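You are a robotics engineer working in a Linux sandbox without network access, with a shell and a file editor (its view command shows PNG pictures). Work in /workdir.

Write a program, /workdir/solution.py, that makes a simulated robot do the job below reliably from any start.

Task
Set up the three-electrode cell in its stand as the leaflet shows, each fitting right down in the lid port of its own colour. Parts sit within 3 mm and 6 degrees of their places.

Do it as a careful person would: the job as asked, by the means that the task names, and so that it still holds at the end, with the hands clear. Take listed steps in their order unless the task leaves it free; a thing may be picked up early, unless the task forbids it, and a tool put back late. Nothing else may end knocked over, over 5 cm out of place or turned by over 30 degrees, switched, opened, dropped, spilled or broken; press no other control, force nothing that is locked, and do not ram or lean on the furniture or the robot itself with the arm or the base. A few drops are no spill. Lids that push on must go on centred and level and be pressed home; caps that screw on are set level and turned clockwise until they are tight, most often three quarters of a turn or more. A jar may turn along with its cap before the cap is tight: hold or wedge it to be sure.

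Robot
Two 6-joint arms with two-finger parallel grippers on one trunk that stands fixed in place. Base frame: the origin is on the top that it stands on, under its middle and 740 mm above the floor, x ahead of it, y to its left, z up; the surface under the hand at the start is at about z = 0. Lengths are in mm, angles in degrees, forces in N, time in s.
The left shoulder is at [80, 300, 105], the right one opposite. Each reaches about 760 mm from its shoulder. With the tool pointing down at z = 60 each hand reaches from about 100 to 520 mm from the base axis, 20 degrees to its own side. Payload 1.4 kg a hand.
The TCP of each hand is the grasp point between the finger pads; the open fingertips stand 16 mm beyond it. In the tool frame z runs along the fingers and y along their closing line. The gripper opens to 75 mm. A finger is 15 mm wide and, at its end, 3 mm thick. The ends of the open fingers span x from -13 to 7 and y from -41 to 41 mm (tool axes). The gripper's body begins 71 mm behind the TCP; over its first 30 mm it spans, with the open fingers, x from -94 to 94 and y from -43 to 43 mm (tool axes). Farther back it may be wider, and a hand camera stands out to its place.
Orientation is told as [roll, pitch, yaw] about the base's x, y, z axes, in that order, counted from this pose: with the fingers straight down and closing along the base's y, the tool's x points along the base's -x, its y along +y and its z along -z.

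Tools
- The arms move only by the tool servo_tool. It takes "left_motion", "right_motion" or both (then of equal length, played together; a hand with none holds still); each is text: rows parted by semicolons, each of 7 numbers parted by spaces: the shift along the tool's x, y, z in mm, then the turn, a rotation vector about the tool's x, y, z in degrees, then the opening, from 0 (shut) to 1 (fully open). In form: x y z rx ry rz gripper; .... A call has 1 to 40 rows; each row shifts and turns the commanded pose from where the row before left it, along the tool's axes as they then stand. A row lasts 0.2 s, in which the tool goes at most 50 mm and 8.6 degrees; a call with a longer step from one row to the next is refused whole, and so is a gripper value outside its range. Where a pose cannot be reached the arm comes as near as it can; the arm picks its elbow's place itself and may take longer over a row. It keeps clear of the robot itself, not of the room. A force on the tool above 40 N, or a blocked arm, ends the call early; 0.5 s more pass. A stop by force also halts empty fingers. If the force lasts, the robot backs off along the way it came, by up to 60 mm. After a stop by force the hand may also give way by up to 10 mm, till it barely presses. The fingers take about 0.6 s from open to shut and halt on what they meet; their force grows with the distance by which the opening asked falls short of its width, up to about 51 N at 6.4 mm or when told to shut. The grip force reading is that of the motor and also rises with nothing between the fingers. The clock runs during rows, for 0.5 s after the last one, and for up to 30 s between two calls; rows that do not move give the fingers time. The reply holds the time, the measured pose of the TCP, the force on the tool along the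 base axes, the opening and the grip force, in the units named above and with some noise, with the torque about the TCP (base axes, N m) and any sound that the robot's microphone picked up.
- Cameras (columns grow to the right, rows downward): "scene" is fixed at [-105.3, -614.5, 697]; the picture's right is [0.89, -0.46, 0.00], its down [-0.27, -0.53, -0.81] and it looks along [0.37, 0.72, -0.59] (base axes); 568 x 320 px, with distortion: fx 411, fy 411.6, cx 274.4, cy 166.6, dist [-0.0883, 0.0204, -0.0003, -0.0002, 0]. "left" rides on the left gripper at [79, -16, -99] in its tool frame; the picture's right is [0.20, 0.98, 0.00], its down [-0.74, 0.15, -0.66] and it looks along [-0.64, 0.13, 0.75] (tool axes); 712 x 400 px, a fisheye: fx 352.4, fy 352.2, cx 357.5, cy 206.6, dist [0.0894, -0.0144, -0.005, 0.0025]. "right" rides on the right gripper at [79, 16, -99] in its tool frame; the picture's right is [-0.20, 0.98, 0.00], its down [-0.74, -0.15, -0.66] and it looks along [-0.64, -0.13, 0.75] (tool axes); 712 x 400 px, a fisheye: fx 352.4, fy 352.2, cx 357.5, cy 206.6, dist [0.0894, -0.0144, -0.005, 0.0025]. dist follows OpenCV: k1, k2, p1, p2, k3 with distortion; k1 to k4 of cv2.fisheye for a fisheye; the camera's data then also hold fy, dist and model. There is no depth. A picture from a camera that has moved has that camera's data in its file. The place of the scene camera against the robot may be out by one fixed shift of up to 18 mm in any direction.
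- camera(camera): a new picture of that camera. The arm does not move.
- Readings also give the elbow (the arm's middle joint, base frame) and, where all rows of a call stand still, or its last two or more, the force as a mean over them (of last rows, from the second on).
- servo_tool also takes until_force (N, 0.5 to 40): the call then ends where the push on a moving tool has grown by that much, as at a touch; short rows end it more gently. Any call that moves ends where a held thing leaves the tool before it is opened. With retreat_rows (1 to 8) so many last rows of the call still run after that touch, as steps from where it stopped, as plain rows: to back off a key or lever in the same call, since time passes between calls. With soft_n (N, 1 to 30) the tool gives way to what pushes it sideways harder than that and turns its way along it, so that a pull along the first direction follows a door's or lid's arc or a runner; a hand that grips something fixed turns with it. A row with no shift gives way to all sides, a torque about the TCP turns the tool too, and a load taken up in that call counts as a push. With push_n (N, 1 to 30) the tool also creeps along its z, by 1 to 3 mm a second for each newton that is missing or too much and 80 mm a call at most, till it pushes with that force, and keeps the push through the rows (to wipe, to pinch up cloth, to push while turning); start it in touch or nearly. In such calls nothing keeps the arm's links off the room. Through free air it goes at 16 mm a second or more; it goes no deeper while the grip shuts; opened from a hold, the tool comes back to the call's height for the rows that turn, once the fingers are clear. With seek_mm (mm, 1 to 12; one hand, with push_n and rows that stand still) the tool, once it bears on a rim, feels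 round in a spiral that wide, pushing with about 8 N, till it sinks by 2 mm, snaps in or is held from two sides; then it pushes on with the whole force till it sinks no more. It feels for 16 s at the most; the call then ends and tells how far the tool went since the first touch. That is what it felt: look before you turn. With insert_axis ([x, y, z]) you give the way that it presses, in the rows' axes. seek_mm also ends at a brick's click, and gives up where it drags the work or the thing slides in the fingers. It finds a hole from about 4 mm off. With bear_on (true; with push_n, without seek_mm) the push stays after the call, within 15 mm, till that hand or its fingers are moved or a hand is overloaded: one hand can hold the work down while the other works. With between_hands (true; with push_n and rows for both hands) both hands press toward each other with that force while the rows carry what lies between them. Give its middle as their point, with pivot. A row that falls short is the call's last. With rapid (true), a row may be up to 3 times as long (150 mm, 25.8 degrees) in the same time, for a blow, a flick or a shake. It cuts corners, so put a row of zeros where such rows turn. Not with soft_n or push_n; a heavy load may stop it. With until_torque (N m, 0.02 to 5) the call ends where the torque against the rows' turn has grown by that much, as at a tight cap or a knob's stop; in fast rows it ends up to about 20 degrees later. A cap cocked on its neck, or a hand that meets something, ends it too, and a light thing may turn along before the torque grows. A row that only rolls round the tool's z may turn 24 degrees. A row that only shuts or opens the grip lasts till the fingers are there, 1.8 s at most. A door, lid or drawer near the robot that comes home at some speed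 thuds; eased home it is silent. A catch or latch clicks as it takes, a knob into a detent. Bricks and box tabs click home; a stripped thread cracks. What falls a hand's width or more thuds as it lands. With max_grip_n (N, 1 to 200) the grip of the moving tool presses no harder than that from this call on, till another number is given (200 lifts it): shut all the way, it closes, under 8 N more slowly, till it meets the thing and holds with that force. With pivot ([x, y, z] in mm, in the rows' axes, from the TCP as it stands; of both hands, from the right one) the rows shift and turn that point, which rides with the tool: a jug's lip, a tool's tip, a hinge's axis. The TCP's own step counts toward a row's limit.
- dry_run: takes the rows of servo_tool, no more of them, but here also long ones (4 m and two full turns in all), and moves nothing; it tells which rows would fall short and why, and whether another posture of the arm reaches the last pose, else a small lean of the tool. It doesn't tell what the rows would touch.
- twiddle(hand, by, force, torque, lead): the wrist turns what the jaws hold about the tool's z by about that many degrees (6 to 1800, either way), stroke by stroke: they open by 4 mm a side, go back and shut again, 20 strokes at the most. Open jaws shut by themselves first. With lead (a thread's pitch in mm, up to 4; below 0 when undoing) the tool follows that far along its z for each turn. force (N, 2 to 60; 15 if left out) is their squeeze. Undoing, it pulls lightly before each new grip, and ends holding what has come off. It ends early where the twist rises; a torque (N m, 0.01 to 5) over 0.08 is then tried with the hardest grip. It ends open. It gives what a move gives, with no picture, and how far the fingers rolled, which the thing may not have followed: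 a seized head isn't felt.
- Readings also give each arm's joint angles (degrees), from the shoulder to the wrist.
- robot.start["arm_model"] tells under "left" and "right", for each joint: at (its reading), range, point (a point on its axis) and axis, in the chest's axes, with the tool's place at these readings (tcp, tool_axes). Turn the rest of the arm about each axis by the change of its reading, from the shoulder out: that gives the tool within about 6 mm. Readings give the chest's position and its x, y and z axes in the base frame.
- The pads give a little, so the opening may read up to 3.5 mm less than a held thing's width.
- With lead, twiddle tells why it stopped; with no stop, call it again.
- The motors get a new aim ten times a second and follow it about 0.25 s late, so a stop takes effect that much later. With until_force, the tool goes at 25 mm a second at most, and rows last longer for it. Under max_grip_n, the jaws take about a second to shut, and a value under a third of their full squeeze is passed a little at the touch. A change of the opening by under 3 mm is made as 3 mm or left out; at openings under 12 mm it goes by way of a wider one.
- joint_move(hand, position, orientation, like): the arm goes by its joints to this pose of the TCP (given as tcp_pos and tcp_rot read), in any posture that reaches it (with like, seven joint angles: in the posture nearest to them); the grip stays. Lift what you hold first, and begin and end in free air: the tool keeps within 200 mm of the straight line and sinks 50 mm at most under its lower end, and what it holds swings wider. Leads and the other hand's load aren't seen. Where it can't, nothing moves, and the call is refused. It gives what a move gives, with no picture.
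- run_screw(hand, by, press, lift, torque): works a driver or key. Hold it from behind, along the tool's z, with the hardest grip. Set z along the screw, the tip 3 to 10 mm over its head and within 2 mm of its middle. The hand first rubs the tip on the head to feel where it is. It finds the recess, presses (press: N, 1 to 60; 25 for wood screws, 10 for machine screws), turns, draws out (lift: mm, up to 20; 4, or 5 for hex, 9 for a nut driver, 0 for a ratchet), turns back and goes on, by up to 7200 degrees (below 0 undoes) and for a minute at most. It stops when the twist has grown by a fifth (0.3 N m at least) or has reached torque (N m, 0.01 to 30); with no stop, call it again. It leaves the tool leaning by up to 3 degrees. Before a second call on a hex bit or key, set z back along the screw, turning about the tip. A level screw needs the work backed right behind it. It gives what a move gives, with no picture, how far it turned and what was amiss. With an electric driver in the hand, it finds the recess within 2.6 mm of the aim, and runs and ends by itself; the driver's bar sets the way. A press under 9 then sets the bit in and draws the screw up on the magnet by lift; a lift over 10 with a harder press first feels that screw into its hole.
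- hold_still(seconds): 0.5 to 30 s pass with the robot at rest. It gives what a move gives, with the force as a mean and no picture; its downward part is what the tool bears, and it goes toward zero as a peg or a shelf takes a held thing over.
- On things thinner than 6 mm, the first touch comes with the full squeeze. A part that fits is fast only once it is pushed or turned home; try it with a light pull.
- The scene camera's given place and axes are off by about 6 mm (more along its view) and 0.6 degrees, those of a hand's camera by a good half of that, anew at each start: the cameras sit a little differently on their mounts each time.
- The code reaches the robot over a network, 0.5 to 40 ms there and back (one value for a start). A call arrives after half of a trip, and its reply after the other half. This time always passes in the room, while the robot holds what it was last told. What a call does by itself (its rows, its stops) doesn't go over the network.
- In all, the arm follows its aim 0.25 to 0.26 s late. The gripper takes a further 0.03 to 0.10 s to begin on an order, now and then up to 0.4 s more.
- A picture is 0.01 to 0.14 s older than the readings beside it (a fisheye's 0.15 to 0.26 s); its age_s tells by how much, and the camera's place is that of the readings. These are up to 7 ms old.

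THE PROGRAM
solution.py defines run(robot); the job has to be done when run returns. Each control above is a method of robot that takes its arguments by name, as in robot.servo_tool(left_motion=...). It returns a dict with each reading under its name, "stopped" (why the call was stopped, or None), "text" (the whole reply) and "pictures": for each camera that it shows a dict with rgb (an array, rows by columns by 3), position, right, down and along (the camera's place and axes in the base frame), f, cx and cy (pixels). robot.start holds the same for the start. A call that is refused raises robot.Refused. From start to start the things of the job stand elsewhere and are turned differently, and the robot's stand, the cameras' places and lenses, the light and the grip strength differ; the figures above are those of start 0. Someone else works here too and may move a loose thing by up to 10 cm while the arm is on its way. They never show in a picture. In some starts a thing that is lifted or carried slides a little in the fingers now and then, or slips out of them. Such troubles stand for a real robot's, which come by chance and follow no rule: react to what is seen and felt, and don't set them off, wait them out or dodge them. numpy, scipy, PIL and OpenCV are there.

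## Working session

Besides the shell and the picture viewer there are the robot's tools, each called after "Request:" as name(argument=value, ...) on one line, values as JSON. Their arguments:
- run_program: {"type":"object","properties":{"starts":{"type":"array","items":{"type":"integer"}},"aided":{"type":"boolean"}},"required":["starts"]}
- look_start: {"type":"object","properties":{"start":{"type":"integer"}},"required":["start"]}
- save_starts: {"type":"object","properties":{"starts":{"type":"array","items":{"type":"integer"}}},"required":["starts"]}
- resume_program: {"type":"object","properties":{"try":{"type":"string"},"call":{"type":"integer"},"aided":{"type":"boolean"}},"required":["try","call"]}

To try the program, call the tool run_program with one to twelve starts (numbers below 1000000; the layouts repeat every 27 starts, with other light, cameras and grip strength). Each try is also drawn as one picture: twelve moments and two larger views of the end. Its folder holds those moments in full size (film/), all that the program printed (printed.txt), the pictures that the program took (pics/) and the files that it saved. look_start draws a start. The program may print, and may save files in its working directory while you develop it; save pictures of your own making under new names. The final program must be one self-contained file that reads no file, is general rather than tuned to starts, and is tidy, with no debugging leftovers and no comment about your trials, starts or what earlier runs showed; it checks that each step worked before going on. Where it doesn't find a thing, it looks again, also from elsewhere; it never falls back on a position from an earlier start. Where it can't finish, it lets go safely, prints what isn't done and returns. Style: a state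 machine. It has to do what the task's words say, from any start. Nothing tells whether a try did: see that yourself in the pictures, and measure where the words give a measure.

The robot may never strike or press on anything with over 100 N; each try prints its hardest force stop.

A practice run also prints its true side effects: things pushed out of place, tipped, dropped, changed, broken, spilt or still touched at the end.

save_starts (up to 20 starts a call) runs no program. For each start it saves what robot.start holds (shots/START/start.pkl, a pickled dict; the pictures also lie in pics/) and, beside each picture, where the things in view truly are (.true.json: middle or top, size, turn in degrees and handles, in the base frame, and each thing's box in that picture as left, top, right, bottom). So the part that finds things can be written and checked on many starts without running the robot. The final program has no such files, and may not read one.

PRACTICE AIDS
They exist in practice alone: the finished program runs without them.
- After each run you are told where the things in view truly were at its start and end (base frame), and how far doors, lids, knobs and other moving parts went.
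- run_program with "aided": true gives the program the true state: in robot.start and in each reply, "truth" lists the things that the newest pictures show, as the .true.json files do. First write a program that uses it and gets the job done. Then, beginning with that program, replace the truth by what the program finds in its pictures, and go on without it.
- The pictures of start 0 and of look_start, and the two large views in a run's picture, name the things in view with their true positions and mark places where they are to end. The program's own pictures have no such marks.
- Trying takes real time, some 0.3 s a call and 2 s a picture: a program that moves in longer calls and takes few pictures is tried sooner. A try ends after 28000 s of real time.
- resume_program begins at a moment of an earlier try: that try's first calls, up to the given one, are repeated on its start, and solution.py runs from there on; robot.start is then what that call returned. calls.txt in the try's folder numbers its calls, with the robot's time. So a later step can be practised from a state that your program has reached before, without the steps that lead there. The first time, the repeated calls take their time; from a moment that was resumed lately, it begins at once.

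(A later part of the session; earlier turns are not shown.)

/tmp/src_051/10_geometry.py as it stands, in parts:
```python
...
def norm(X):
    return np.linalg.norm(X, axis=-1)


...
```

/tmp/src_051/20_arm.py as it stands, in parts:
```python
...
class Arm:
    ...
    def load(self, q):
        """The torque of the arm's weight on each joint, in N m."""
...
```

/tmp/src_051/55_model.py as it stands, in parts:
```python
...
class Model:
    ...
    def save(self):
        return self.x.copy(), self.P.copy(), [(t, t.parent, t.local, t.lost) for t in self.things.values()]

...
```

View /workdir/runs/051_start8005/film.png

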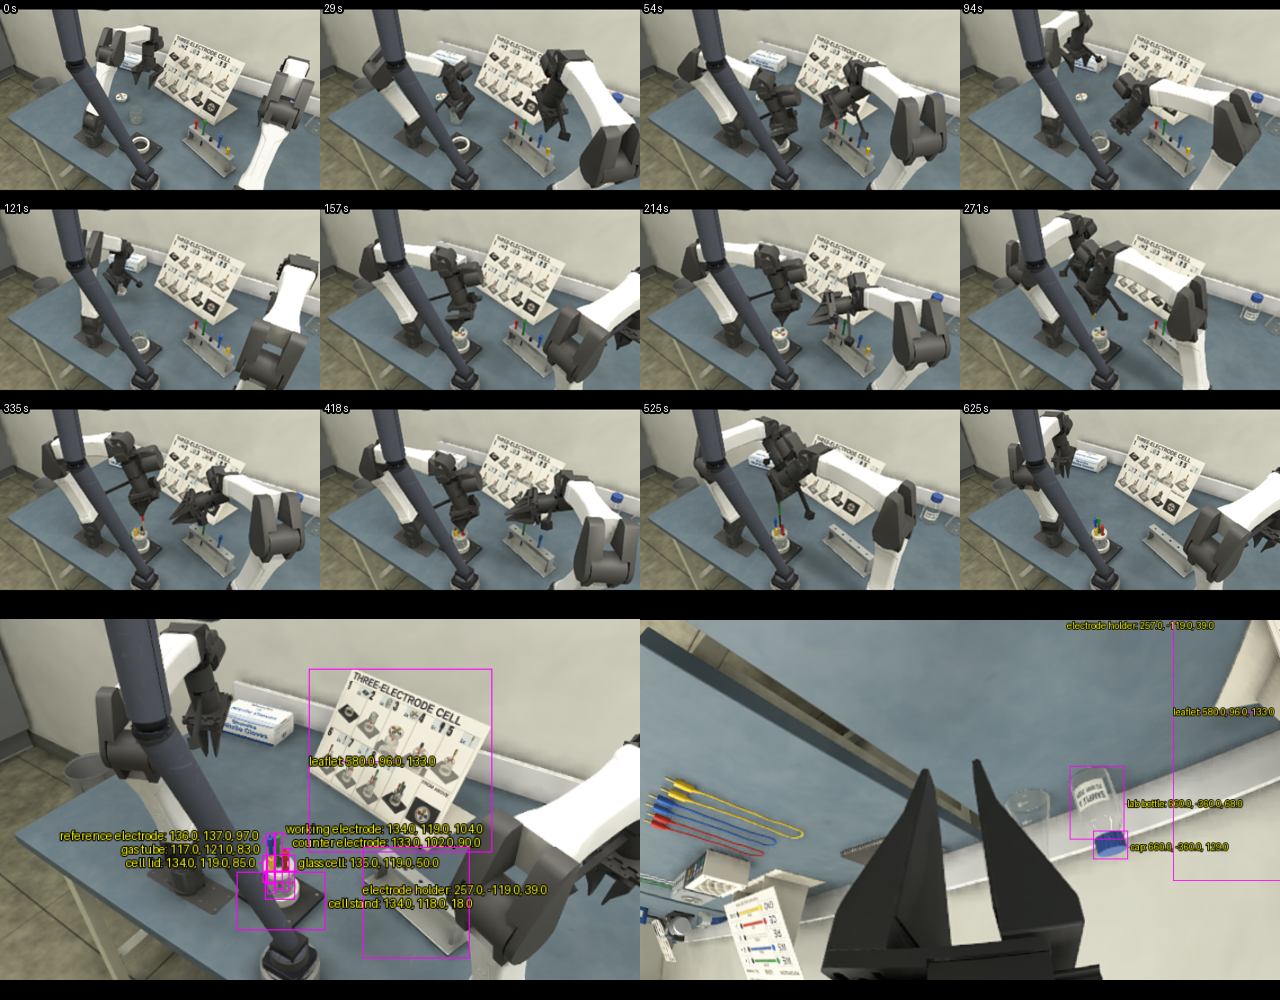

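Request:
run_program(starts=[8992,8994,8996,9007,9009,9010,9011,9012,9014,9015,9016,9017])

```text
start 8992: the program ran to its end; ended at 579 s after 276 calls; force stops 0; side effects: none; picture: runs/052_start8992/film.png
truly, at the start (base frame, mm): cell stand middle [353.0, 225.0, 18.0], turned 118.0 degrees; glass cell middle [501.0, 261.0, 35.0], turned -131.0 degrees; cell lid middle [511.0, 386.0, 10.0], turned 138.0 degrees; gas tube middle [146.0, 14.0, 66.0], turned -152.0 degrees; counter electrode middle [288.0, 88.0, 73.0], turned -152.0 degrees; reference electrode middle [181.0, 32.0, 80.0], turned -152.0 degrees; working electrode middle [252.0, 70.0, 87.0], turned -152.0 degrees; cap middle [283.0, -368.0, 129.0], turned -125.0 degrees; lab bottle middle [283.0, -368.0, 68.0], turned -125.0 degrees; conical flask middle [198.0, -453.0, 73.0], turned -135.0 degrees; leaflet middle [614.0, 62.0, 133.0], turned -149.0 degrees; electrode holder middle [217.0, 51.0, 39.0], turned -152.0 degrees
truly, at the end (base frame, mm): cell stand middle [353.0, 225.0, 18.0], turned 118.0 degrees; glass cell middle [354.0, 225.0, 50.0], turned -143.0 degrees; cell lid middle [354.0, 226.0, 85.0], turned 118.0 degrees; port stopper middle [369.0, 234.0, 94.0], turned -21.0 degrees; gas tube middle [339.0, 218.0, 83.0], turned -118.0 degrees; counter electrode middle [362.0, 211.0, 90.0], turned -97.0 degrees; reference electrode middle [346.0, 242.0, 97.0], turned -101.0 degrees; working electrode middle [354.0, 226.0, 104.0], turned -152.0 degrees; cap middle [283.0, -368.0, 129.0], turned -125.0 degrees; lab bottle middle [283.0, -368.0, 68.0], turned -125.0 degrees; conical flask middle [198.0, -453.0, 73.0], turned -135.0 degrees; electrode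 holder middle [217.0, 51.0, 39.0], turned -152.0 degrees
Setback: the green did not go in.
Setback: the green did not go in.
The cell is set up.

start 8994: the program ran to its end; ended at 571 s after 252 calls; force stops 0; side effects: none; picture: runs/052_start8994/film.png
truly, at the start (base frame, mm): cell stand middle [285.0, 345.0, 18.0], turned 163.0 degrees; glass cell middle [410.0, 265.0, 35.0], turned -128.0 degrees; cell lid middle [456.0, 440.0, 10.0], turned -57.0 degrees; gas tube middle [96.0, 117.0, 66.0], turned -142.0 degrees; counter electrode middle [222.0, 216.0, 73.0], turned -142.0 degrees; reference electrode middle [127.0, 142.0, 80.0], turned -142.0 degrees; working electrode middle [190.0, 191.0, 87.0], turned -142.0 degrees; cap middle [283.0, -368.0, 129.0], turned -125.0 degrees; lab bottle middle [283.0, -368.0, 68.0], turned -125.0 degrees; leaflet middle [563.0, 140.0, 133.0], turned -131.0 degrees; electrode holder middle [159.0, 166.0, 39.0], turned -142.0 degrees; conical flask middle [198.0, -453.0, 73.0], turned -135.0 degrees
truly, at the end (base frame, mm): cell stand middle [285.0, 345.0, 18.0], turned 163.0 degrees; glass cell middle [285.0, 346.0, 50.0], turned -100.0 degrees; cell lid middle [285.0, 346.0, 85.0], turned 163.0 degrees; port stopper middle [290.0, 363.0, 94.0], turned 7.0 degrees; gas tube middle [280.0, 330.0, 83.0], turned -9.0 degrees; counter electrode middle [301.0, 341.0, 90.0], turned -74.0 degrees; reference electrode middle [268.0, 351.0, 97.0], turned -65.0 degrees; working electrode middle [285.0, 346.0, 104.0], turned -96.0 degrees; cap middle [283.0, -368.0, 129.0], turned -125.0 degrees; lab bottle middle [283.0, -368.0, 68.0], turned -125.0 degrees; conical flask middle [198.0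, -453.0, 73.0], turned -135.0 degrees; electrode holder middle [159.0, 166.0, 39.0], turned -142.0 degrees; leaflet middle [563.0, 140.0, 133.0], turned -131.0 degrees
Setback: the red did not go in.
Setback: the blue did not go in.
The cell is set up.

start 8996: the program ran to its end; ended at 567 s after 263 calls; force stops 0; side effects: none; picture: runs/052_start8996/film.png
truly, at the start (base frame, mm): cell stand middle [263.0, -325.0, 18.0], turned 22.0 degrees; glass cell middle [367.0, -134.0, 35.0], turned 5.0 degrees; cell lid middle [241.0, -48.0, 10.0], turned 8.0 degrees; counter electrode middle [272.0, -497.0, 73.0], turned -111.0 degrees; reference electrode middle [230.0, -609.0, 80.0], turned -111.0 degrees; working electrode middle [258.0, -534.0, 87.0], turned -111.0 degrees; leaflet middle [573.0, -243.0, 133.0], turned -79.0 degrees; box of nitrile gloves middle [660.0, 200.0, 33.0], turned -86.0 degrees; electrode holder middle [244.0, -572.0, 39.0], turned -111.0 degrees
truly, at the end (base frame, mm): cell stand middle [263.0, -325.0, 18.0], turned 22.0 degrees; glass cell middle [263.0, -325.0, 50.0], turned -40.0 degrees; cell lid middle [264.0, -325.0, 85.0], turned 23.0 degrees; port stopper middle [271.0, -341.0, 94.0], turned -5.0 degrees; gas tube middle [257.0, -309.0, 83.0], turned -103.0 degrees; counter electrode middle [248.0, -333.0, 90.0], turned -72.0 degrees; reference electrode middle [280.0, -318.0, 97.0], turned -61.0 degrees; working electrode middle [264.0, -326.0, 104.0], turned -36.0 degrees; electrode holder middle [244.0, -572.0, 39.0], turned -111.0 degrees; leaflet middle [573.0, -243.0, 133.0], turned -79.0 degrees
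Setback: the red did not go in.
The cell is set up.

start 9007: the program ran to its end; ended at 509 s after 239 calls; force stops 0; side effects: none; picture: runs/052_start9007/film.png
truly, at the start (base frame, mm): cell stand middle [250.0, -317.0, 18.0], turned -114.0 degrees; glass cell middle [339.0, -178.0, 35.0], turned -12.0 degrees; cell lid middle [355.0, -17.0, 10.0], turned -53.0 degrees; gas tube middle [189.0, -622.0, 66.0], turned -104.0 degrees; counter electrode middle [229.0, -467.0, 73.0], turned -104.0 degrees; reference electrode middle [199.0, -583.0, 80.0], turned -104.0 degrees; working electrode middle [219.0, -506.0, 87.0], turned -104.0 degrees; leaflet middle [541.0, -189.0, 133.0], turned -89.0 degrees; box of nitrile gloves middle [660.0, 200.0, 33.0], turned -86.0 degrees; electrode holder middle [209.0, -545.0, 39.0], turned -104.0 degrees
truly, at the end (base frame, mm): cell stand middle [250.0, -317.0, 18.0], turned -114.0 degrees; glass cell middle [251.0, -318.0, 50.0], turned -49.0 degrees; cell lid middle [251.0, -318.0, 85.0], turned -114.0 degrees; port stopper middle [235.0, -311.0, 94.0], turned -2.0 degrees; gas tube middle [267.0, -325.0, 83.0], turned -2.0 degrees; counter electrode middle [258.0, -302.0, 90.0], turned -96.0 degrees; reference electrode middle [244.0, -334.0, 97.0], turned -51.0 degrees; working electrode middle [252.0, -318.0, 104.0], turned -43.0 degrees; electrode holder middle [209.0, -545.0, 39.0], turned -104.0 degrees; leaflet middle [541.0, -189.0, 133.0], turned -89.0 degrees
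The cell is set up.

start 9009: the program ran to its end; ended at 535 s after 239 calls; force stops 0; side effects: none; picture: runs/052_start9009/film.png
truly, at the start (base frame, mm): cell stand middle [234.0, -291.0, 18.0], turned 174.0 degrees; glass cell middle [341.0, -166.0, 35.0], turned -8.0 degrees; cell lid middle [229.0, -108.0, 10.0], turned 123.0 degrees; port stopper middle [251.0, -538.0, 77.0], turned -111.0 degrees; gas tube middle [223.0, -613.0, 66.0], turned -111.0 degrees; counter electrode middle [280.0, -464.0, 73.0], turned -111.0 degrees; reference electrode middle [237.0, -576.0, 80.0], turned -111.0 degrees; working electrode middle [266.0, -501.0, 87.0], turned -111.0 degrees; leaflet middle [569.0, -203.0, 133.0], turned -72.0 degrees; box of nitrile gloves middle [660.0, 200.0, 33.0], turned -86.0 degrees; electrode holder middle [251.0, -538.0, 39.0], turned -111.0 degrees
truly, at the end (base frame, mm): cell stand middle [234.0, -291.0, 18.0], turned 174.0 degrees; glass cell middle [234.0, -291.0, 50.0], turned -66.0 degrees; cell lid middle [235.0, -292.0, 85.0], turned 174.0 degrees; port stopper middle [236.0, -275.0, 94.0], turned 15.0 degrees; gas tube middle [233.0, -310.0, 83.0], turned 3.0 degrees; counter electrode middle [252.0, -294.0, 90.0], turned -16.0 degrees; reference electrode middle [217.0, -290.0, 97.0], turned -50.0 degrees; working electrode middle [235.0, -292.0, 104.0], turned -73.0 degrees; electrode holder middle [251.0, -538.0, 39.0], turned -111.0 degrees; leaflet middle [569.0, -203.0, 133.0], turned -72.0 degrees
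The cell is set up.

start 9010: the simulator could not run this start; take another

start 9011: the program ran to its end; ended at 606 s after 276 calls; force stops 0; side effects: none; picture: runs/052_start9011/film.png
truly, at the start (base frame, mm): cell stand middle [256.0, 186.0, 18.0], turned -44.0 degrees; glass cell middle [346.0, 370.0, 35.0], turned -42.0 degrees; cell lid middle [201.0, 390.0, 10.0], turned 143.0 degrees; port stopper middle [276.0, -178.0, 77.0], turned -54.0 degrees; gas tube middle [323.0, -243.0, 66.0], turned -54.0 degrees; counter electrode middle [230.0, -113.0, 73.0], turned -54.0 degrees; reference electrode middle [300.0, -211.0, 80.0], turned -54.0 degrees; working electrode middle [253.0, -146.0, 87.0], turned -54.0 degrees; leaflet middle [565.0, 210.0, 133.0], turned -94.0 degrees; electrode holder middle [276.0, -178.0, 39.0], turned -54.0 degrees; cap middle [660.0, -360.0, 129.0], turned -80.0 degrees; lab bottle middle [660.0, -360.0, 68.0], turned -80.0 degrees; conical flask middle [660.0, -480.0, 73.0], turned -90.0 degrees; box of nitrile gloves middle [660.0, 600.0, 33.0], turned -86.0 degrees
truly, at the end (base frame, mm): cell stand middle [256.0, 186.0, 18.0], turned -44.0 degrees; glass cell middle [256.0, 185.0, 50.0], turned -81.0 degrees; cell lid middle [256.0, 184.0, 85.0], turned -41.0 degrees; port stopper middle [245.0, 171.0, 94.0], turned -100.0 degrees; gas tube middle [268.0, 198.0, 83.0], turned -27.0 degrees; counter electrode middle [243.0, 196.0, 90.0], turned -10.0 degrees; reference electrode middle [269.0, 173.0, 97.0], turned -5.0 degrees; working electrode middle [256.0, 184.0, 104.0], turned 3.0 degrees; electrode holder middle [276.0, -178.0, 39.0], turned -54.0 degrees; leaflet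 middle [565.0, 210.0, 133.0], turned -94.0 degrees; cap middle [660.0, -360.0, 129.0], turned -80.0 degrees; lab bottle middle [660.0, -360.0, 68.0], turned -80.0 degrees
Setback: the blue did not go in.
Setback: the blue did not go in.
Setback: something is in the way of the jaws.
The cell is set up.

start 9012: the program ran to its end; ended at 494 s after 231 calls; force stops 0; side effects: none; picture: runs/052_start9012/film.png
truly, at the start (base frame, mm): cell stand middle [318.0, -294.0, 18.0], turned 117.0 degrees; glass cell middle [385.0, -94.0, 35.0], turned -13.0 degrees; cell lid middle [133.0, -101.0, 10.0], turned 72.0 degrees; counter electrode middle [273.0, -486.0, 73.0], turned -109.0 degrees; reference electrode middle [234.0, -599.0, 80.0], turned -109.0 degrees; working electrode middle [260.0, -523.0, 87.0], turned -109.0 degrees; leaflet middle [569.0, -224.0, 133.0], turned -91.0 degrees; box of nitrile gloves middle [660.0, 200.0, 33.0], turned -86.0 degrees; electrode holder middle [247.0, -561.0, 39.0], turned -109.0 degrees
truly, at the end (base frame, mm): cell stand middle [318.0, -294.0, 18.0], turned 117.0 degrees; glass cell middle [318.0, -294.0, 50.0], turned -50.0 degrees; cell lid middle [318.0, -295.0, 85.0], turned 117.0 degrees; port stopper middle [334.0, -287.0, 94.0], turned 14.0 degrees; gas tube middle [302.0, -303.0, 83.0], turned 10.0 degrees; counter electrode middle [326.0, -311.0, 90.0], turned -22.0 degrees; reference electrode middle [311.0, -279.0, 97.0], turned -48.0 degrees; working electrode middle [318.0, -295.0, 104.0], turned -79.0 degrees; electrode holder middle [247.0, -561.0, 39.0], turned -109.0 degrees; leaflet middle [569.0, -224.0, 133.0], turned -91.0 degrees
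Setback: the right arm stopped short (stopped in row 21 (right hand): the held thing left the tool; the commanded pose is now the measured one).
Setback: the lid does not sit right.
The cell is set up.

start 9014: the program ran to its end; ended at 464 s after 227 calls; force stops 0; side effects: none; picture: runs/052_start9014/film.png
truly, at the start (base frame, mm): cell stand middle [250.0, -259.0, 18.0], turned -103.0 degrees; glass cell middle [356.0, -127.0, 35.0], turned 70.0 degrees; cell lid middle [290.0, -25.0, 10.0], turned 177.0 degrees; gas tube middle [152.0, -569.0, 66.0], turned -86.0 degrees; reference electrode middle [149.0, -529.0, 80.0], turned -86.0 degrees; working electrode middle [144.0, -450.0, 87.0], turned -86.0 degrees; leaflet middle [516.0, -312.0, 133.0], turned -90.0 degrees; box of nitrile gloves middle [610.0, 250.0, 33.0], turned -86.0 degrees; electrode holder middle [146.0, -490.0, 39.0], turned -86.0 degrees
truly, at the end (base frame, mm): cell stand middle [250.0, -259.0, 18.0], turned -103.0 degrees; glass cell middle [251.0, -258.0, 50.0], turned 43.0 degrees; cell lid middle [251.0, -257.0, 85.0], turned -103.0 degrees; port stopper middle [234.0, -254.0, 94.0], turned 22.0 degrees; gas tube middle [267.0, -261.0, 83.0], turned 18.0 degrees; counter electrode middle [255.0, -241.0, 90.0], turned 18.0 degrees; reference electrode middle [247.0, -275.0, 97.0], turned -7.0 degrees; working electrode middle [250.0, -257.0, 104.0], turned 38.0 degrees; electrode holder middle [146.0, -490.0, 39.0], turned -86.0 degrees; leaflet middle [516.0, -312.0, 133.0], turned -90.0 degrees; box of nitrile gloves middle [610.0, 250.0, 33.0], turned -86.0 degrees
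Setback: the yellow did not go in.
The cell is set up.

start 9015: the program ran to its end; ended at 562 s after 243 calls; force stops 0; side effects: none; picture: runs/052_start9015/film.png
truly, at the start (base frame, mm): cell stand middle [282.0, -346.0, 18.0], turned -1.0 degrees; glass cell middle [301.0, -160.0, 35.0], turned -149.0 degrees; cell lid middle [207.0, -38.0, 10.0], turned -40.0 degrees; counter electrode middle [284.0, -503.0, 73.0], turned -117.0 degrees; reference electrode middle [229.0, -609.0, 80.0], turned -117.0 degrees; working electrode middle [265.0, -538.0, 87.0], turned -117.0 degrees; leaflet middle [535.0, -224.0, 133.0], turned -91.0 degrees; box of nitrile gloves middle [660.0, 200.0, 33.0], turned -86.0 degrees; electrode holder middle [247.0, -574.0, 39.0], turned -117.0 degrees
truly, at the end (base frame, mm): cell stand middle [282.0, -346.0, 18.0], turned -1.0 degrees; glass cell middle [281.0, -346.0, 50.0], turned 162.0 degrees; cell lid middle [281.0, -347.0, 85.0], turned 0.0 degrees; port stopper middle [281.0, -364.0, 94.0], turned -9.0 degrees; gas tube middle [281.0, -330.0, 83.0], turned -105.0 degrees; counter electrode middle [264.0, -347.0, 90.0], turned -35.0 degrees; reference electrode middle [299.0, -347.0, 97.0], turned -69.0 degrees; working electrode middle [281.0, -347.0, 104.0], turned -70.0 degrees; electrode holder middle [247.0, -574.0, 39.0], turned -117.0 degrees; leaflet middle [535.0, -224.0, 133.0], turned -91.0 degrees
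Setback: the right arm stopped short (stopped in row 8 (right hand): the held thing left the tool; the commanded pose is now the measured one).
Setback: the lid is not where it was.
The cell is set up.

start 9016: the program ran to its end; ended at 550 s after 259 calls; force stops 0; side effects: none; picture: runs/052_start9016/film.png
truly, at the start (base frame, mm): cell stand middle [259.0, -272.0, 18.0], turned -8.0 degrees; glass cell middle [315.0, -137.0, 35.0], turned -44.0 degrees; cell lid middle [53.0, -116.0, 10.0], turned -51.0 degrees; counter electrode middle [241.0, -419.0, 73.0], turned -122.0 degrees; reference electrode middle [178.0, -521.0, 80.0], turned -122.0 degrees; working electrode middle [220.0, -453.0, 87.0], turned -122.0 degrees; leaflet middle [540.0, -270.0, 133.0], turned -78.0 degrees; box of nitrile gloves middle [610.0, 250.0, 33.0], turned -86.0 degrees; electrode holder middle [199.0, -487.0, 39.0], turned -122.0 degrees
truly, at the end (base frame, mm): cell stand middle [259.0, -272.0, 18.0], turned -8.0 degrees; glass cell middle [260.0, -273.0, 50.0], turned -82.0 degrees; cell lid middle [260.0, -273.0, 85.0], turned -7.0 degrees; port stopper middle [258.0, -291.0, 94.0], turned 13.0 degrees; gas tube middle [262.0, -256.0, 83.0], turned 21.0 degrees; counter electrode middle [243.0, -271.0, 90.0], turned -67.0 degrees; reference electrode middle [277.0, -276.0, 97.0], turned -51.0 degrees; working electrode middle [260.0, -274.0, 104.0], turned -60.0 degrees; electrode holder middle [199.0, -487.0, 39.0], turned -122.0 degrees; leaflet middle [540.0, -270.0, 133.0], turned -78.0 degrees; box of nitrile gloves middle [610.0, 250.0, 33.0], turned -86.0 degrees
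Setback: the right arm stopped short (stopped in row 12 (right hand): the held thing left the tool; the commanded pose is now the measured one).
Setback: the lid is not where it was.
The cell is set up.

start 9017: the program ran to its end; ended at 511 s after 228 calls; force stops 0; side effects: none; picture: runs/052_start9017/film.png
truly, at the start (base frame, mm): cell stand middle [333.0, 274.0, 18.0], turned -62.0 degrees; glass cell middle [483.0, 372.0, 35.0], turned -45.0 degrees; cell lid middle [433.0, 492.0, 10.0], turned 56.0 degrees; gas tube middle [129.0, 20.0, 66.0], turned -132.0 degrees; counter electrode middle [236.0, 138.0, 73.0], turned -132.0 degrees; reference electrode middle [156.0, 50.0, 80.0], turned -132.0 degrees; working electrode middle [210.0, 109.0, 87.0], turned -132.0 degrees; cap middle [319.0, -332.0, 129.0], turned -126.0 degrees; lab bottle middle [319.0, -332.0, 68.0], turned -126.0 degrees; conical flask middle [233.0, -417.0, 73.0], turned -135.0 degrees; leaflet middle [648.0, 110.0, 133.0], turned -120.0 degrees; electrode holder middle [183.0, 79.0, 39.0], turned -132.0 degrees
truly, at the end (base frame, mm): cell stand middle [333.0, 274.0, 18.0], turned -62.0 degrees; glass cell middle [334.0, 274.0, 50.0], turned -67.0 degrees; cell lid middle [334.0, 274.0, 85.0], turned -64.0 degrees; port stopper middle [319.0, 266.0, 94.0], turned -21.0 degrees; gas tube middle [350.0, 281.0, 83.0], turned -24.0 degrees; counter electrode middle [326.0, 289.0, 90.0], turned -88.0 degrees; reference electrode middle [342.0, 258.0, 97.0], turned -83.0 degrees; working electrode middle [334.0, 274.0, 104.0], turned -124.0 degrees; cap middle [319.0, -332.0, 129.0], turned -126.0 degrees; conical flask middle [233.0, -417.0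, 73.0], turned -135.0 degrees; lab bottle middle [319.0, -332.0, 68.0], turned -126.0 degrees; electrode holder middle [183.0, 79.0, 39.0], turned -132.0 degrees; notebook middle [-7.0, -658.0, 7.0], turned -51.0 degrees
Setback: the blue did not go in.
The cell is set up.
```

```bash
cd /workdir && python3 - <<'E'
import numpy as np
R={8992:[(353,225),118,(354,225),(354,226),118,(369,234),(339,218),(362,211),(346,242),(354,226)],
8994:[(285,345),163,(285,346),(285,346),163,(290,363),(280,330),(301,341),(268,351),(285,346)],
8996:[(263,-325),22,(263,-325),(264,-325),23,(271,-341),(257,-309),(248,-333),(280,-318),(264,-326)],
9007:[(250,-317),-114,(251,-318),(251,-318),-114,(235,-311),(267,-325),(258,-302),(244,-334),(252,-318)],
9009:[(234,-291),174,(234,-291),(235,-292),174,(236,-275),(233,-310),(252,-294),(217,-290),(235,-292)],
9011:[(256,186),-44,(256,185),(256,184),-41,(245,171),(268,198),(243,196),(269,173),(256,184)],
9012:[(318,-294),117,(318,-294),(318,-295),117,(334,-287),(302,-303),(326,-311),(311,-279),(318,-295)],
9014:[(250,-259),-103,(251,-258),(251,-257),-103,(234,-254),(267,-261),(255,-241),(247,-275),(250,-257)],
9015:[(282,-346),-1,(281,-346),(281,-347),0,(281,-364),(281,-330),(264,-347),(299,-347),(281,-347)],
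9016:[(259,-272),-8,(260,-273),(260,-273),-7,(258,-291),(262,-256),(243,-271),(277,-276),(260,-274)],
9017:[(333,274),-62,(334,274),(334,274),-64,(319,266),(350,281),(326,289),(342,258),(334,274)]}
P=np.array([(0,0),(0,0),(0,-17.5),(0,17.5),(-17.5,0),(17.5,0),(0,0)])
for k,(s,y,c,l,ly,*f) in R.items():
    a=np.radians(y); M=np.array([[np.cos(a),-np.sin(a)],[np.sin(a),np.cos(a)]])
    e=np.linalg.norm(np.array([c,l,*f])-s-P@M.T,axis=1); print(k,'max %.1f'%e.max(),'lid turn',ly-y)
E
for r in 052_start9012 052_start9015 052_start9016 049_start7018; do echo $r; awk '$2>95 && $2<190 {printf "%s:%d:%s ", $1,$2,substr($4,1,1)}' runs/$r/calls.txt; echo; ls runs/$r/pics | grep png | sed 's/.png//; s/_left/l/; s/_right/r/' | sed -n '18,42p' | tr '\n' ' '; echo; done; ls runs/052_start9011/pics | grep png | sed 's/.png//; s/_left/l/; s/_right/r/' | tail -26 | tr '\n' ' '
```

```text
8992 max 2.0 lid turn 0
8994 max 1.7 lid turn 0
8996 max 1.9 lid turn 1
9007 max 2.2 lid turn 0
9009 max 1.8 lid turn 0
9011 max 2.7 lid turn 3
9012 max 1.4 lid turn 0
9014 max 2.2 lid turn 0
9015 max 2.0 lid turn 1
9016 max 2.2 lid turn 1
9017 max 2.0 lid turn -2
052_start9012
46:98:s 47:100:s 48:103:s 49:113:s 50:115:s 51:117:s 52:121:s 53:121:c 54:122:c 55:122:c 56:130:s 57:130:c 58:138:s 59:138:c 60:140:s 61:142:s 62:152:s 63:155:s 64:155:c 65:157:s 66:157:c 67:160:s 68:163:s 69:166:s 70:168:s 71:168:c 72:173:s 73:173:c 74:176:s 75:176:c 76:176:c 77:178:s 78:181:s 79:184:s 80:187:s 81:188:s 
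046l 048r 051l 055r 057r 069r 070r 071l 074l 077l 083r 085r 091r 094l 096l 097r 105l 109l 111l 114r 115l 118r 120r 126r 129l 
052_start9015
42:106:s 43:106:c 44:108:s 45:108:c 46:111:s 47:114:s 48:117:s 49:120:s 50:122:s 51:124:s 52:127:s 53:127:c 54:129:s 55:131:s 56:135:s 57:135:c 58:141:s 59:141:c 60:144:s 61:144:c 62:147:s 63:150:s 64:152:s 65:155:s 66:158:s 67:166:s 68:166:c 69:172:s 70:172:c 71:175:s 72:175:c 73:176:c 74:178:s 75:181:s 76:181:c 77:184:s 78:187:s 79:187:c 80:189:s 81:189:c 
047l 050r 053l 058r 060r 071r 076r 078r 081r 090r 092l 095l 096r 099l 103l 105l 108r 109l 112r 114r 120r 123l 125l 126r 132l 
052_start9016
46:96:s 47:99:s 48:102:s 49:105:s 50:107:s 51:109:s 52:113:s 53:113:c 54:114:s 55:117:s 56:121:s 57:121:c 58:127:s 59:127:c 60:130:s 61:130:c 62:134:s 63:136:s 64:141:s 65:145:s 66:145:c 67:149:s 68:149:c 69:152:s 70:152:c 71:153:c 72:154:s 73:157:s 74:160:s 75:163:s 76:163:c 77:165:s 78:168:s 79:168:c 80:171:s 81:174:s 82:174:c 83:176:s 84:176:c 85:178:s 86:181:s 87:181:c 88:181:c 
050r 051l 055r 058r 070r 075r 077r 080r 086r 089l 091l 092r 098l 102l 105l 107l 111r 112l 115r 117r 126r 128l 130l 131r 137l 
049_start7018
44:97:s 45:97:c 46:100:s 47:103:s 48:106:s 49:108:s 50:110:s 51:115:s 52:115:c 53:116:s 54:119:s 55:123:s 56:123:c 57:131:s 58:131:c 59:137:s 60:137:c 61:140:s 62:143:s 63:147:s 64:151:s 65:151:c 66:157:s 67:157:c 68:160:s 69:160:c 70:160:c 71:162:s 72:165:s 73:167:s 74:170:s 75:172:s 76:174:s 77:174:c 78:176:s 79:179:s 80:179:c 81:181:s 82:181:c 83:183:s 84:186:s 85:186:c 86:186:c 
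047l 049r 052l 056r 059r 068r 074r 077r 079r 086r 088l 091l 092r 100l 104l 106l 109r 110l 113r 115r 121r 124l 126l 127r 130l 
224l 227l 230l 233r 235l 238l 244l 249l 252l 255l 259r 260l 263l 271l 276l 278r 280r 283r 290r 298r 305r 308r 311r 315l 316r 318l 
```

View /workdir/runs/052_start9016/film.png

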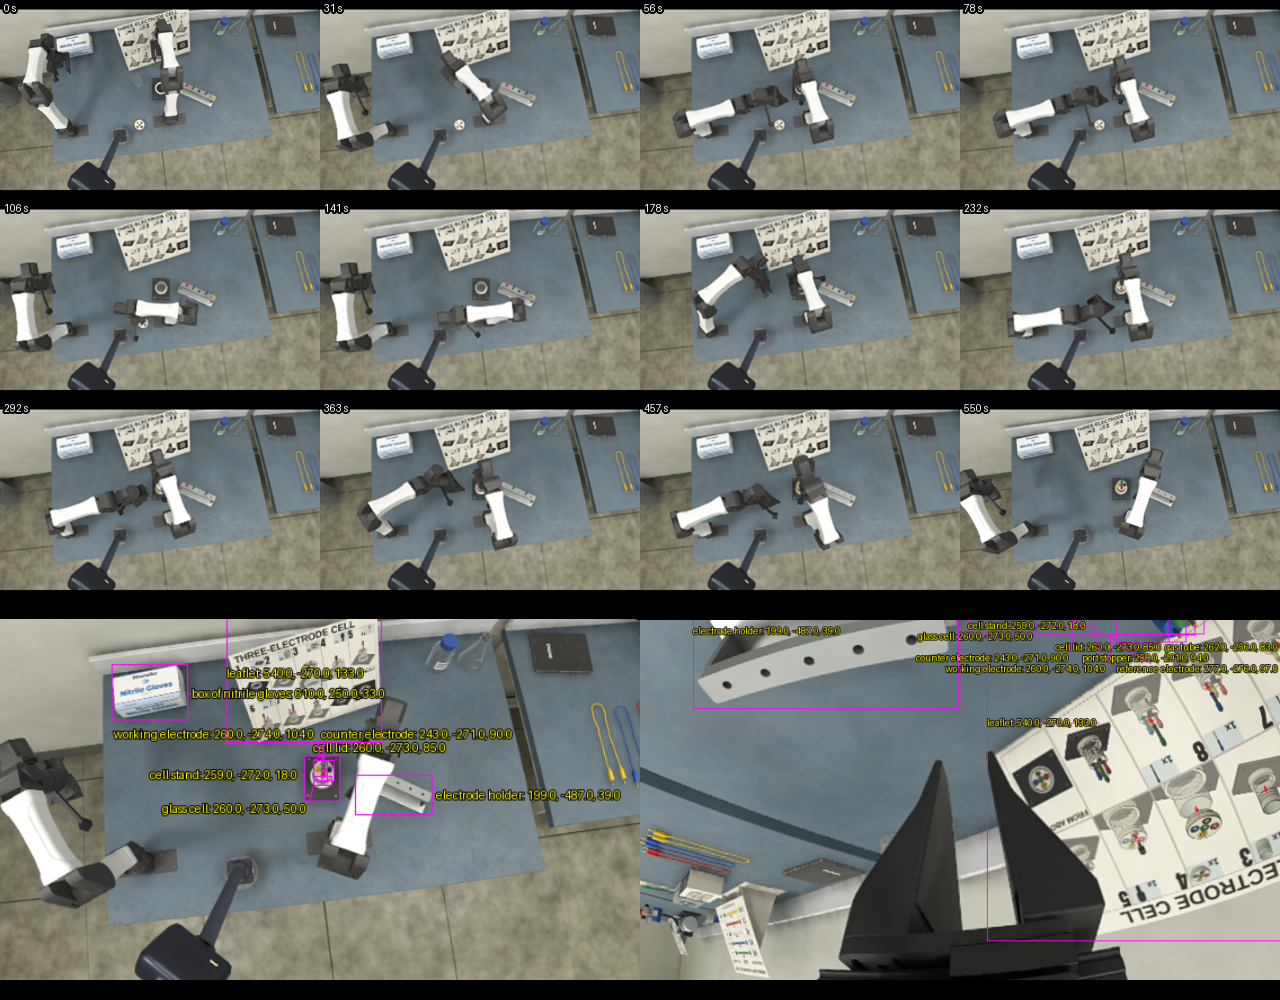

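```bash
cd /workdir && python3 - <<'E'
from PIL import Image, ImageDraw
import json
L=[('052_start9016','058'),('052_start9016','080'),('049_start7018','059'),('049_start7018','079'),('052_start9015','060'),('052_start9015','081'),('052_start9012','057'),('052_start9012','069')]
M=Image.new('RGB',(1424,1600))
for k,(r,n) in enumerate(L):
    im=Image.open(f'runs/{r}/pics/{n}_right.png').convert('RGB'); ImageDraw.Draw(im).text((4,4),r+' '+n,fill=(255,255,0)); M.paste(im,(712*(k%2),400*(k//2)))
    c=json.load(open(f'runs/{r}/pics/{n}_right.json')); print(r,n,c['position'],c['along'])
M.resize((1068,1200)).save('/tmp/m.png')
E
grep -n "POST\|post" src/*.py | head; grep -l "left the tool" runs/0[3-5]*/printed.txt | while read f; do echo $f $(grep -A1 "left the tool" $f | tail -1 | cut -c1-50) $(grep -o "row [0-9]*" $f | head -1); done | cut -c6-110
```

```text
052_start9016 058 [-16.3, -104.1, 173.2] [0.5859, -0.1145, -0.8022]
052_start9016 080 [-7.2, -207.1, 147.6] [0.5925, 0.5183, -0.6168]
049_start7018 059 [124.2, -217.6, 117.5] [-0.4971, 0.7846, -0.3706]
049_start7018 079 [-19.6, -100.2, 173.6] [0.5678, -0.1828, -0.8027]
052_start9015 060 [141.5, 36.7, 127.5] [0.5455, -0.6878, -0.4789]
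052_start9015 081 [164.4, -167.0, 133.7] [0.8137, 0.1888, -0.5498]
052_start9012 057 [17.8, -125.5, 135.4] [0.8496, 0.284, -0.4443]
052_start9012 069 [219.2, -354.3, 198.1] [0.9386, -0.1588, -0.3062]
src/30_room.py:8:BATCH = 128  # So many postures are checked at once; more would take much memory.
src/30_room.py:120:    """The size of a change of posture, in which the wrist counts for less."""
src/70_plan.py:51:    """Works out free postures and ways from the model."""
src/70_plan.py:84:        """The room around an arm, with the other arm in the given postures, without the thing but, and with the
src/70_plan.py:162:        giver's posture, and the lid's pose in the taker's hand."""
src/70_plan.py:201:        """Free postures, out of n random ones, that aim the camera near one of the targets, with the camera's poses."""
src/70_plan.py:235:    def closeups(self, arm, postures, points, spread, but):
src/70_plan.py:237:        the given postures, and do most to pin down a place that has the covariance spread."""
src/70_plan.py:238:        q, eyes = self.viewpoints(arm, self.room(arm, others=postures), points.mean(0)[None], (130, 400), (15, 50))
src/70_plan.py:246:        hidden = arm.other.hides(postures[1], points, eyes) | ~self.eyes.unhidden(eyes, points, but)
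032_start25/printed.txt Setback: the cell is not where it was. row 13
033_start15/printed.txt Setback: the lid is not where it was. row 7
033_start4/printed.txt Setback: the cell is not where it was. row 11
034_start4050/printed.txt Setback: the lid is not where it was. row 9
034_start4066/printed.txt Setback: the lid is not where it was. row 9
034_start4073/printed.txt Setback: the cell is not where it was. row 8
038_start3/printed.txt Setback: the lid is not where it was. row 13
039_start9/printed.txt Setback: the lid is not where it was. row 9
040_start23/printed.txt Setback: the lid is not where it was. row 6
041_start18/printed.txt Setback: the lid is not where it was. row 8
045_start17/printed.txt Setback: the cell is not where it was. row 12
049_start7018/printed.txt Setback: the lid is not where it was. row 10
049_start7023/printed.txt Setback: the cell is not where it was. row 12
052_start9012/printed.txt Setback: the lid does not sit right. row 21
052_start9015/printed.txt Setback: the lid is not where it was. row 8
052_start9016/printed.txt Setback: the lid is not where it was. row 12
```

View /tmp/m.png

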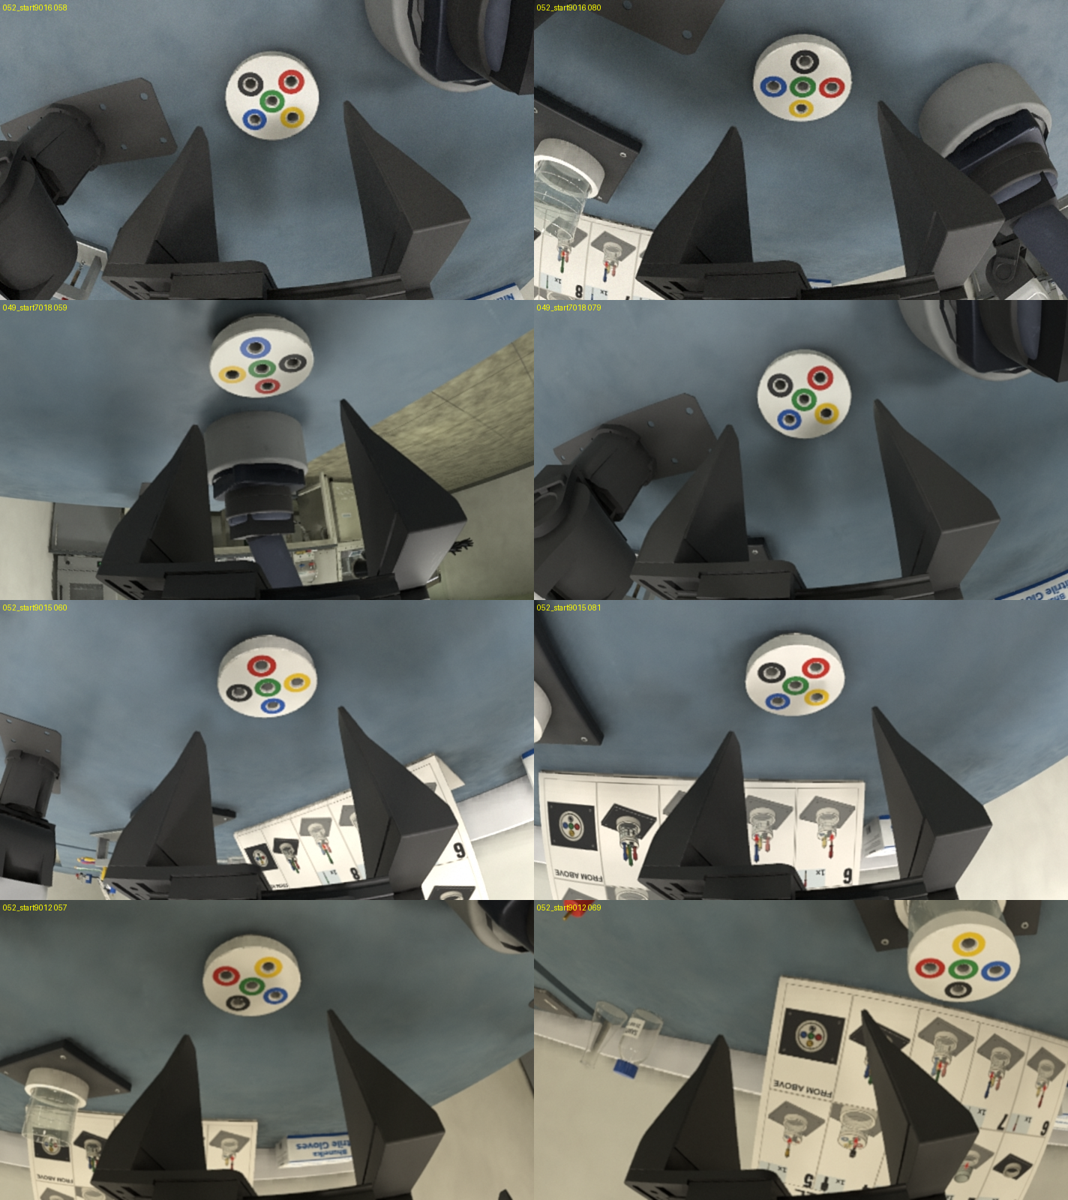

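```bash
cd /workdir && awk '$2>430 {printf "%s:%d:%s ", $1,$2,substr($4,1,1)}' runs/052_start9011/calls.txt; python3 - <<'E'
from PIL import Image, ImageDraw
import json
r='052_start9011'
L=['278','280','283','290']
M=Image.new('RGB',(1424,800))
for k,n in enumerate(L):
    im=Image.open(f'runs/{r}/pics/{n}_right.png').convert('RGB'); ImageDraw.Draw(im).text((4,4),r+' '+n,fill=(255,255,0)); M.paste(im,(712*(k%2),400*(k//2)))
    c=json.load(open(f'runs/{r}/pics/{n}_right.json')); print(n,c['position'],c['along'])
M.save('/tmp/m.png')
E
```

```text
202:430:s 203:435:s 204:450:s 205:450:c 206:452:s 207:455:s 208:457:s 209:460:s 210:460:c 211:462:s 212:465:s 213:465:c 214:468:s 215:471:s 216:471:c 217:472:s 218:476:s 219:476:c 220:476:c 221:481:s 222:485:s 223:485:c 224:489:s 225:491:s 226:495:s 227:497:s 228:499:s 229:502:s 230:503:c 231:506:s 232:509:s 233:513:s 234:518:s 235:518:c 236:523:s 237:523:c 238:527:s 239:527:c 240:531:s 241:531:c 242:534:s 243:537:s 244:539:s 245:542:s 246:544:s 247:547:s 248:547:c 249:549:s 250:552:s 251:554:s 252:557:s 253:558:s 254:561:s 255:561:c 256:563:s 257:566:s 258:568:s 259:570:s 260:572:s 261:575:s 262:575:c 263:577:s 264:580:s 265:580:c 266:584:s 267:587:s 268:587:c 269:588:s 270:592:s 271:592:c 272:592:c 273:598:s 274:598:c 275:601:s 276:606:s 278 [230.5, 16.7, 295.2] [0.5915, 0.7272, -0.3483]
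280 [230.6, 16.6, 295.3] [0.5917, 0.7271, -0.3482]
283 [207.1, 6.9, 217.1] [0.2603, 0.7057, -0.6591]
290 [207.1, 7.0, 217.6] [0.2611, 0.7068, -0.6576]
```

View /tmp/m.png

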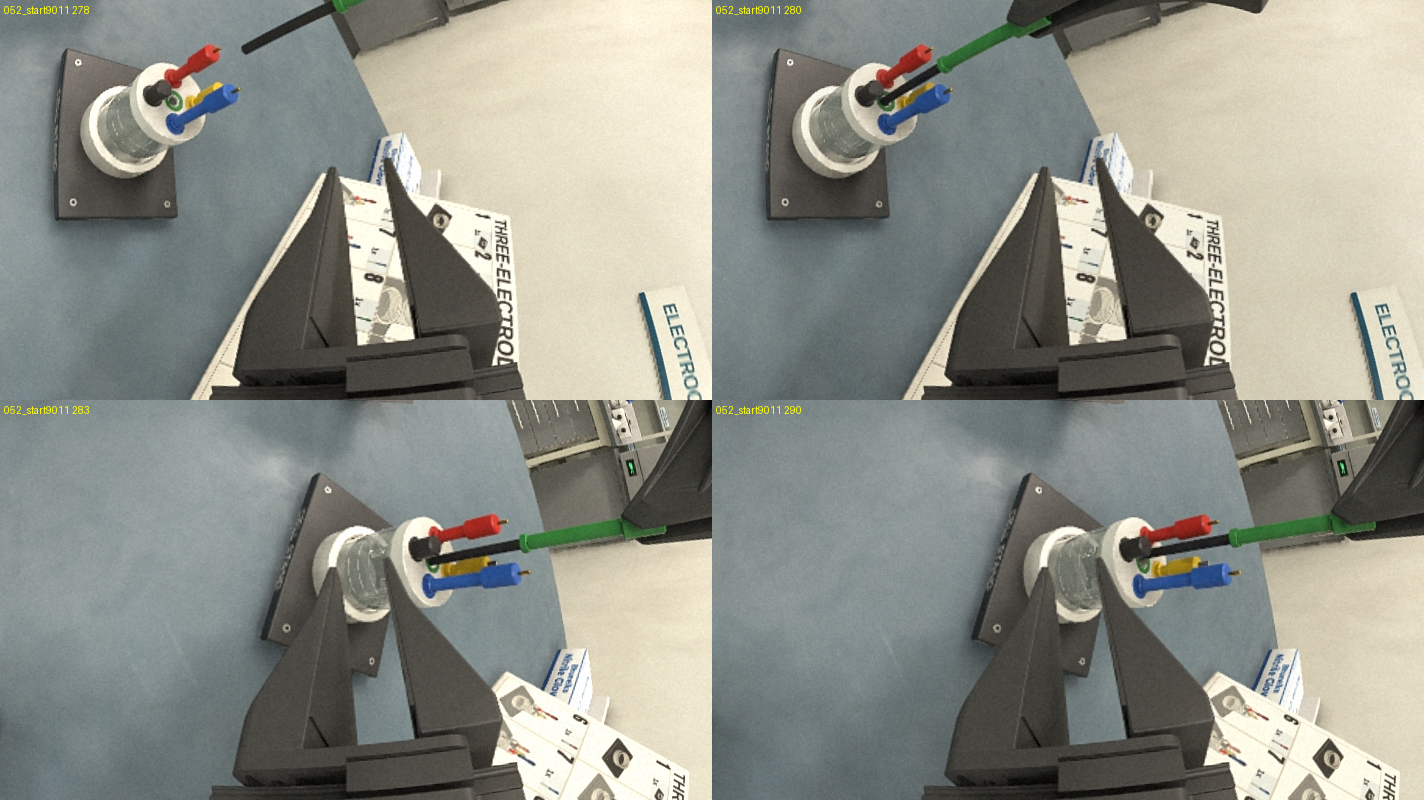

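```bash
cd /workdir && python3 - <<'E'
from PIL import Image, ImageDraw
import json
r='052_start9011'
L=['263','271']
M=Image.new('RGB',(1424,400))
for k,n in enumerate(L):
    im=Image.open(f'runs/{r}/pics/{n}_left.png').convert('RGB'); ImageDraw.Draw(im).text((4,4),r+' '+n,fill=(255,255,0)); M.paste(im,(712*(k%2),400*(k//2)))
    c=json.load(open(f'runs/{r}/pics/{n}_left.json')); print(n,c['position'],c['along'])
M.save('/tmp/m.png')
E
grep -l "in the way of the jaws" runs/0[3-5]*/printed.txt
```

```text
263 [198.2, -26.0, 229.9] [0.5849, -0.8013, -0.1255]
271 [271.0, -5.8, 225.3] [-0.0375, -0.9923, -0.1185]
runs/032_start2/printed.txt
runs/040_start23/printed.txt
runs/052_start9011/printed.txt
```

View /tmp/m.png

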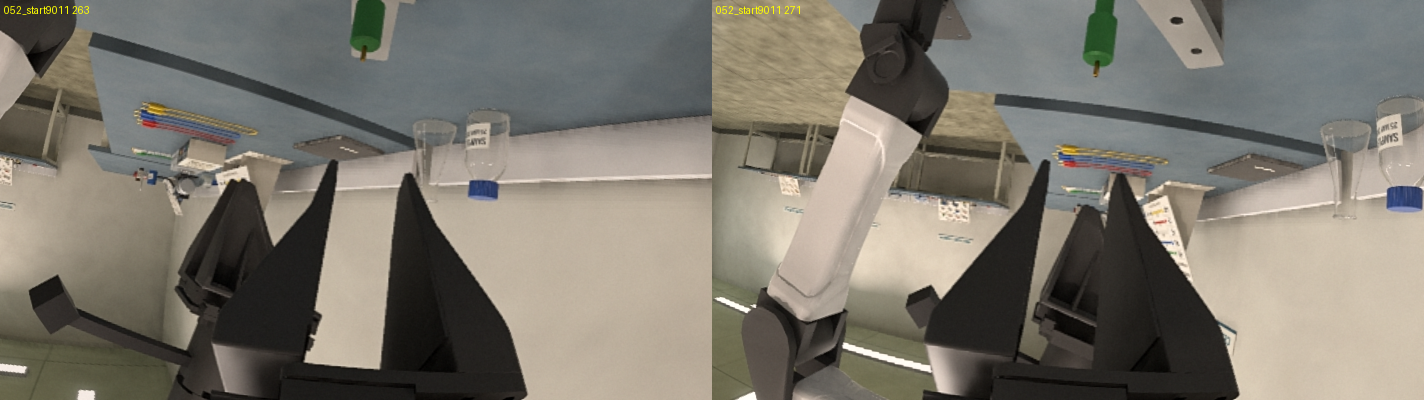

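```bash
cd /workdir && md5sum solution.py runs/052_start9017/solution.py runs/051_start7992/solution.py; head -32 solution.py; echo ...; grep -nE "\bopen\(|pickle|truth|print\(|time\.sleep|TODO|debug|trial|practice" solution.py; python3 -m pyflakes solution.py 2>&1 | head -5
```

```text
21a469d0742a74afcb28393a34eae98b  solution.py
21a469d0742a74afcb28393a34eae98b  runs/052_start9017/solution.py
21a469d0742a74afcb28393a34eae98b  runs/051_start7992/solution.py
"""Sets up the three-electrode cell: the glass cell into its stand, the lid onto the cell with its black port towards
the stand's label, then the stopper, the gas tube and the three electrodes, each into the port of its own colour.

The arms' readings are too rough for the fits, so everything goes by the hand cameras. Edge models of the things are
fitted to each picture, and one Kalman filter keeps their poses together with the errors of both arms. One arm carries a
part while the other one watches it from the side. Job is the state machine; for each part it runs through

    choose, approach, grasp, lift, carry, align, enter, lower, release, check

after one survey, and it ends with inspect and finish. A step that fails leads to recover or retrieve.
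Lengths are in mm and poses are 4 x 4 matrices; angles are in radians unless degrees are named.
"""
from contextlib import suppress
from functools import cached_property

import numpy as np
import cv2
from scipy.spatial.transform import Rotation

RAD = np.pi / 180
UNITS = np.array([1, 1, 1, RAD, RAD, RAD])
UP = np.array([0, 0, 1.0])
RNG = np.random.default_rng(0)


class Trouble(Exception):
    """A step did not work out; the state machine decides what comes next."""


# ---------------------------------------------------------------- geometry

def shift(p):
...
1743:                print("Setback: %s." % trouble)
1746:        print("Not done: %s." % ", ".join(self.todo) if self.todo else "The cell is set up.")
python3.13: No module named pyflakes
```

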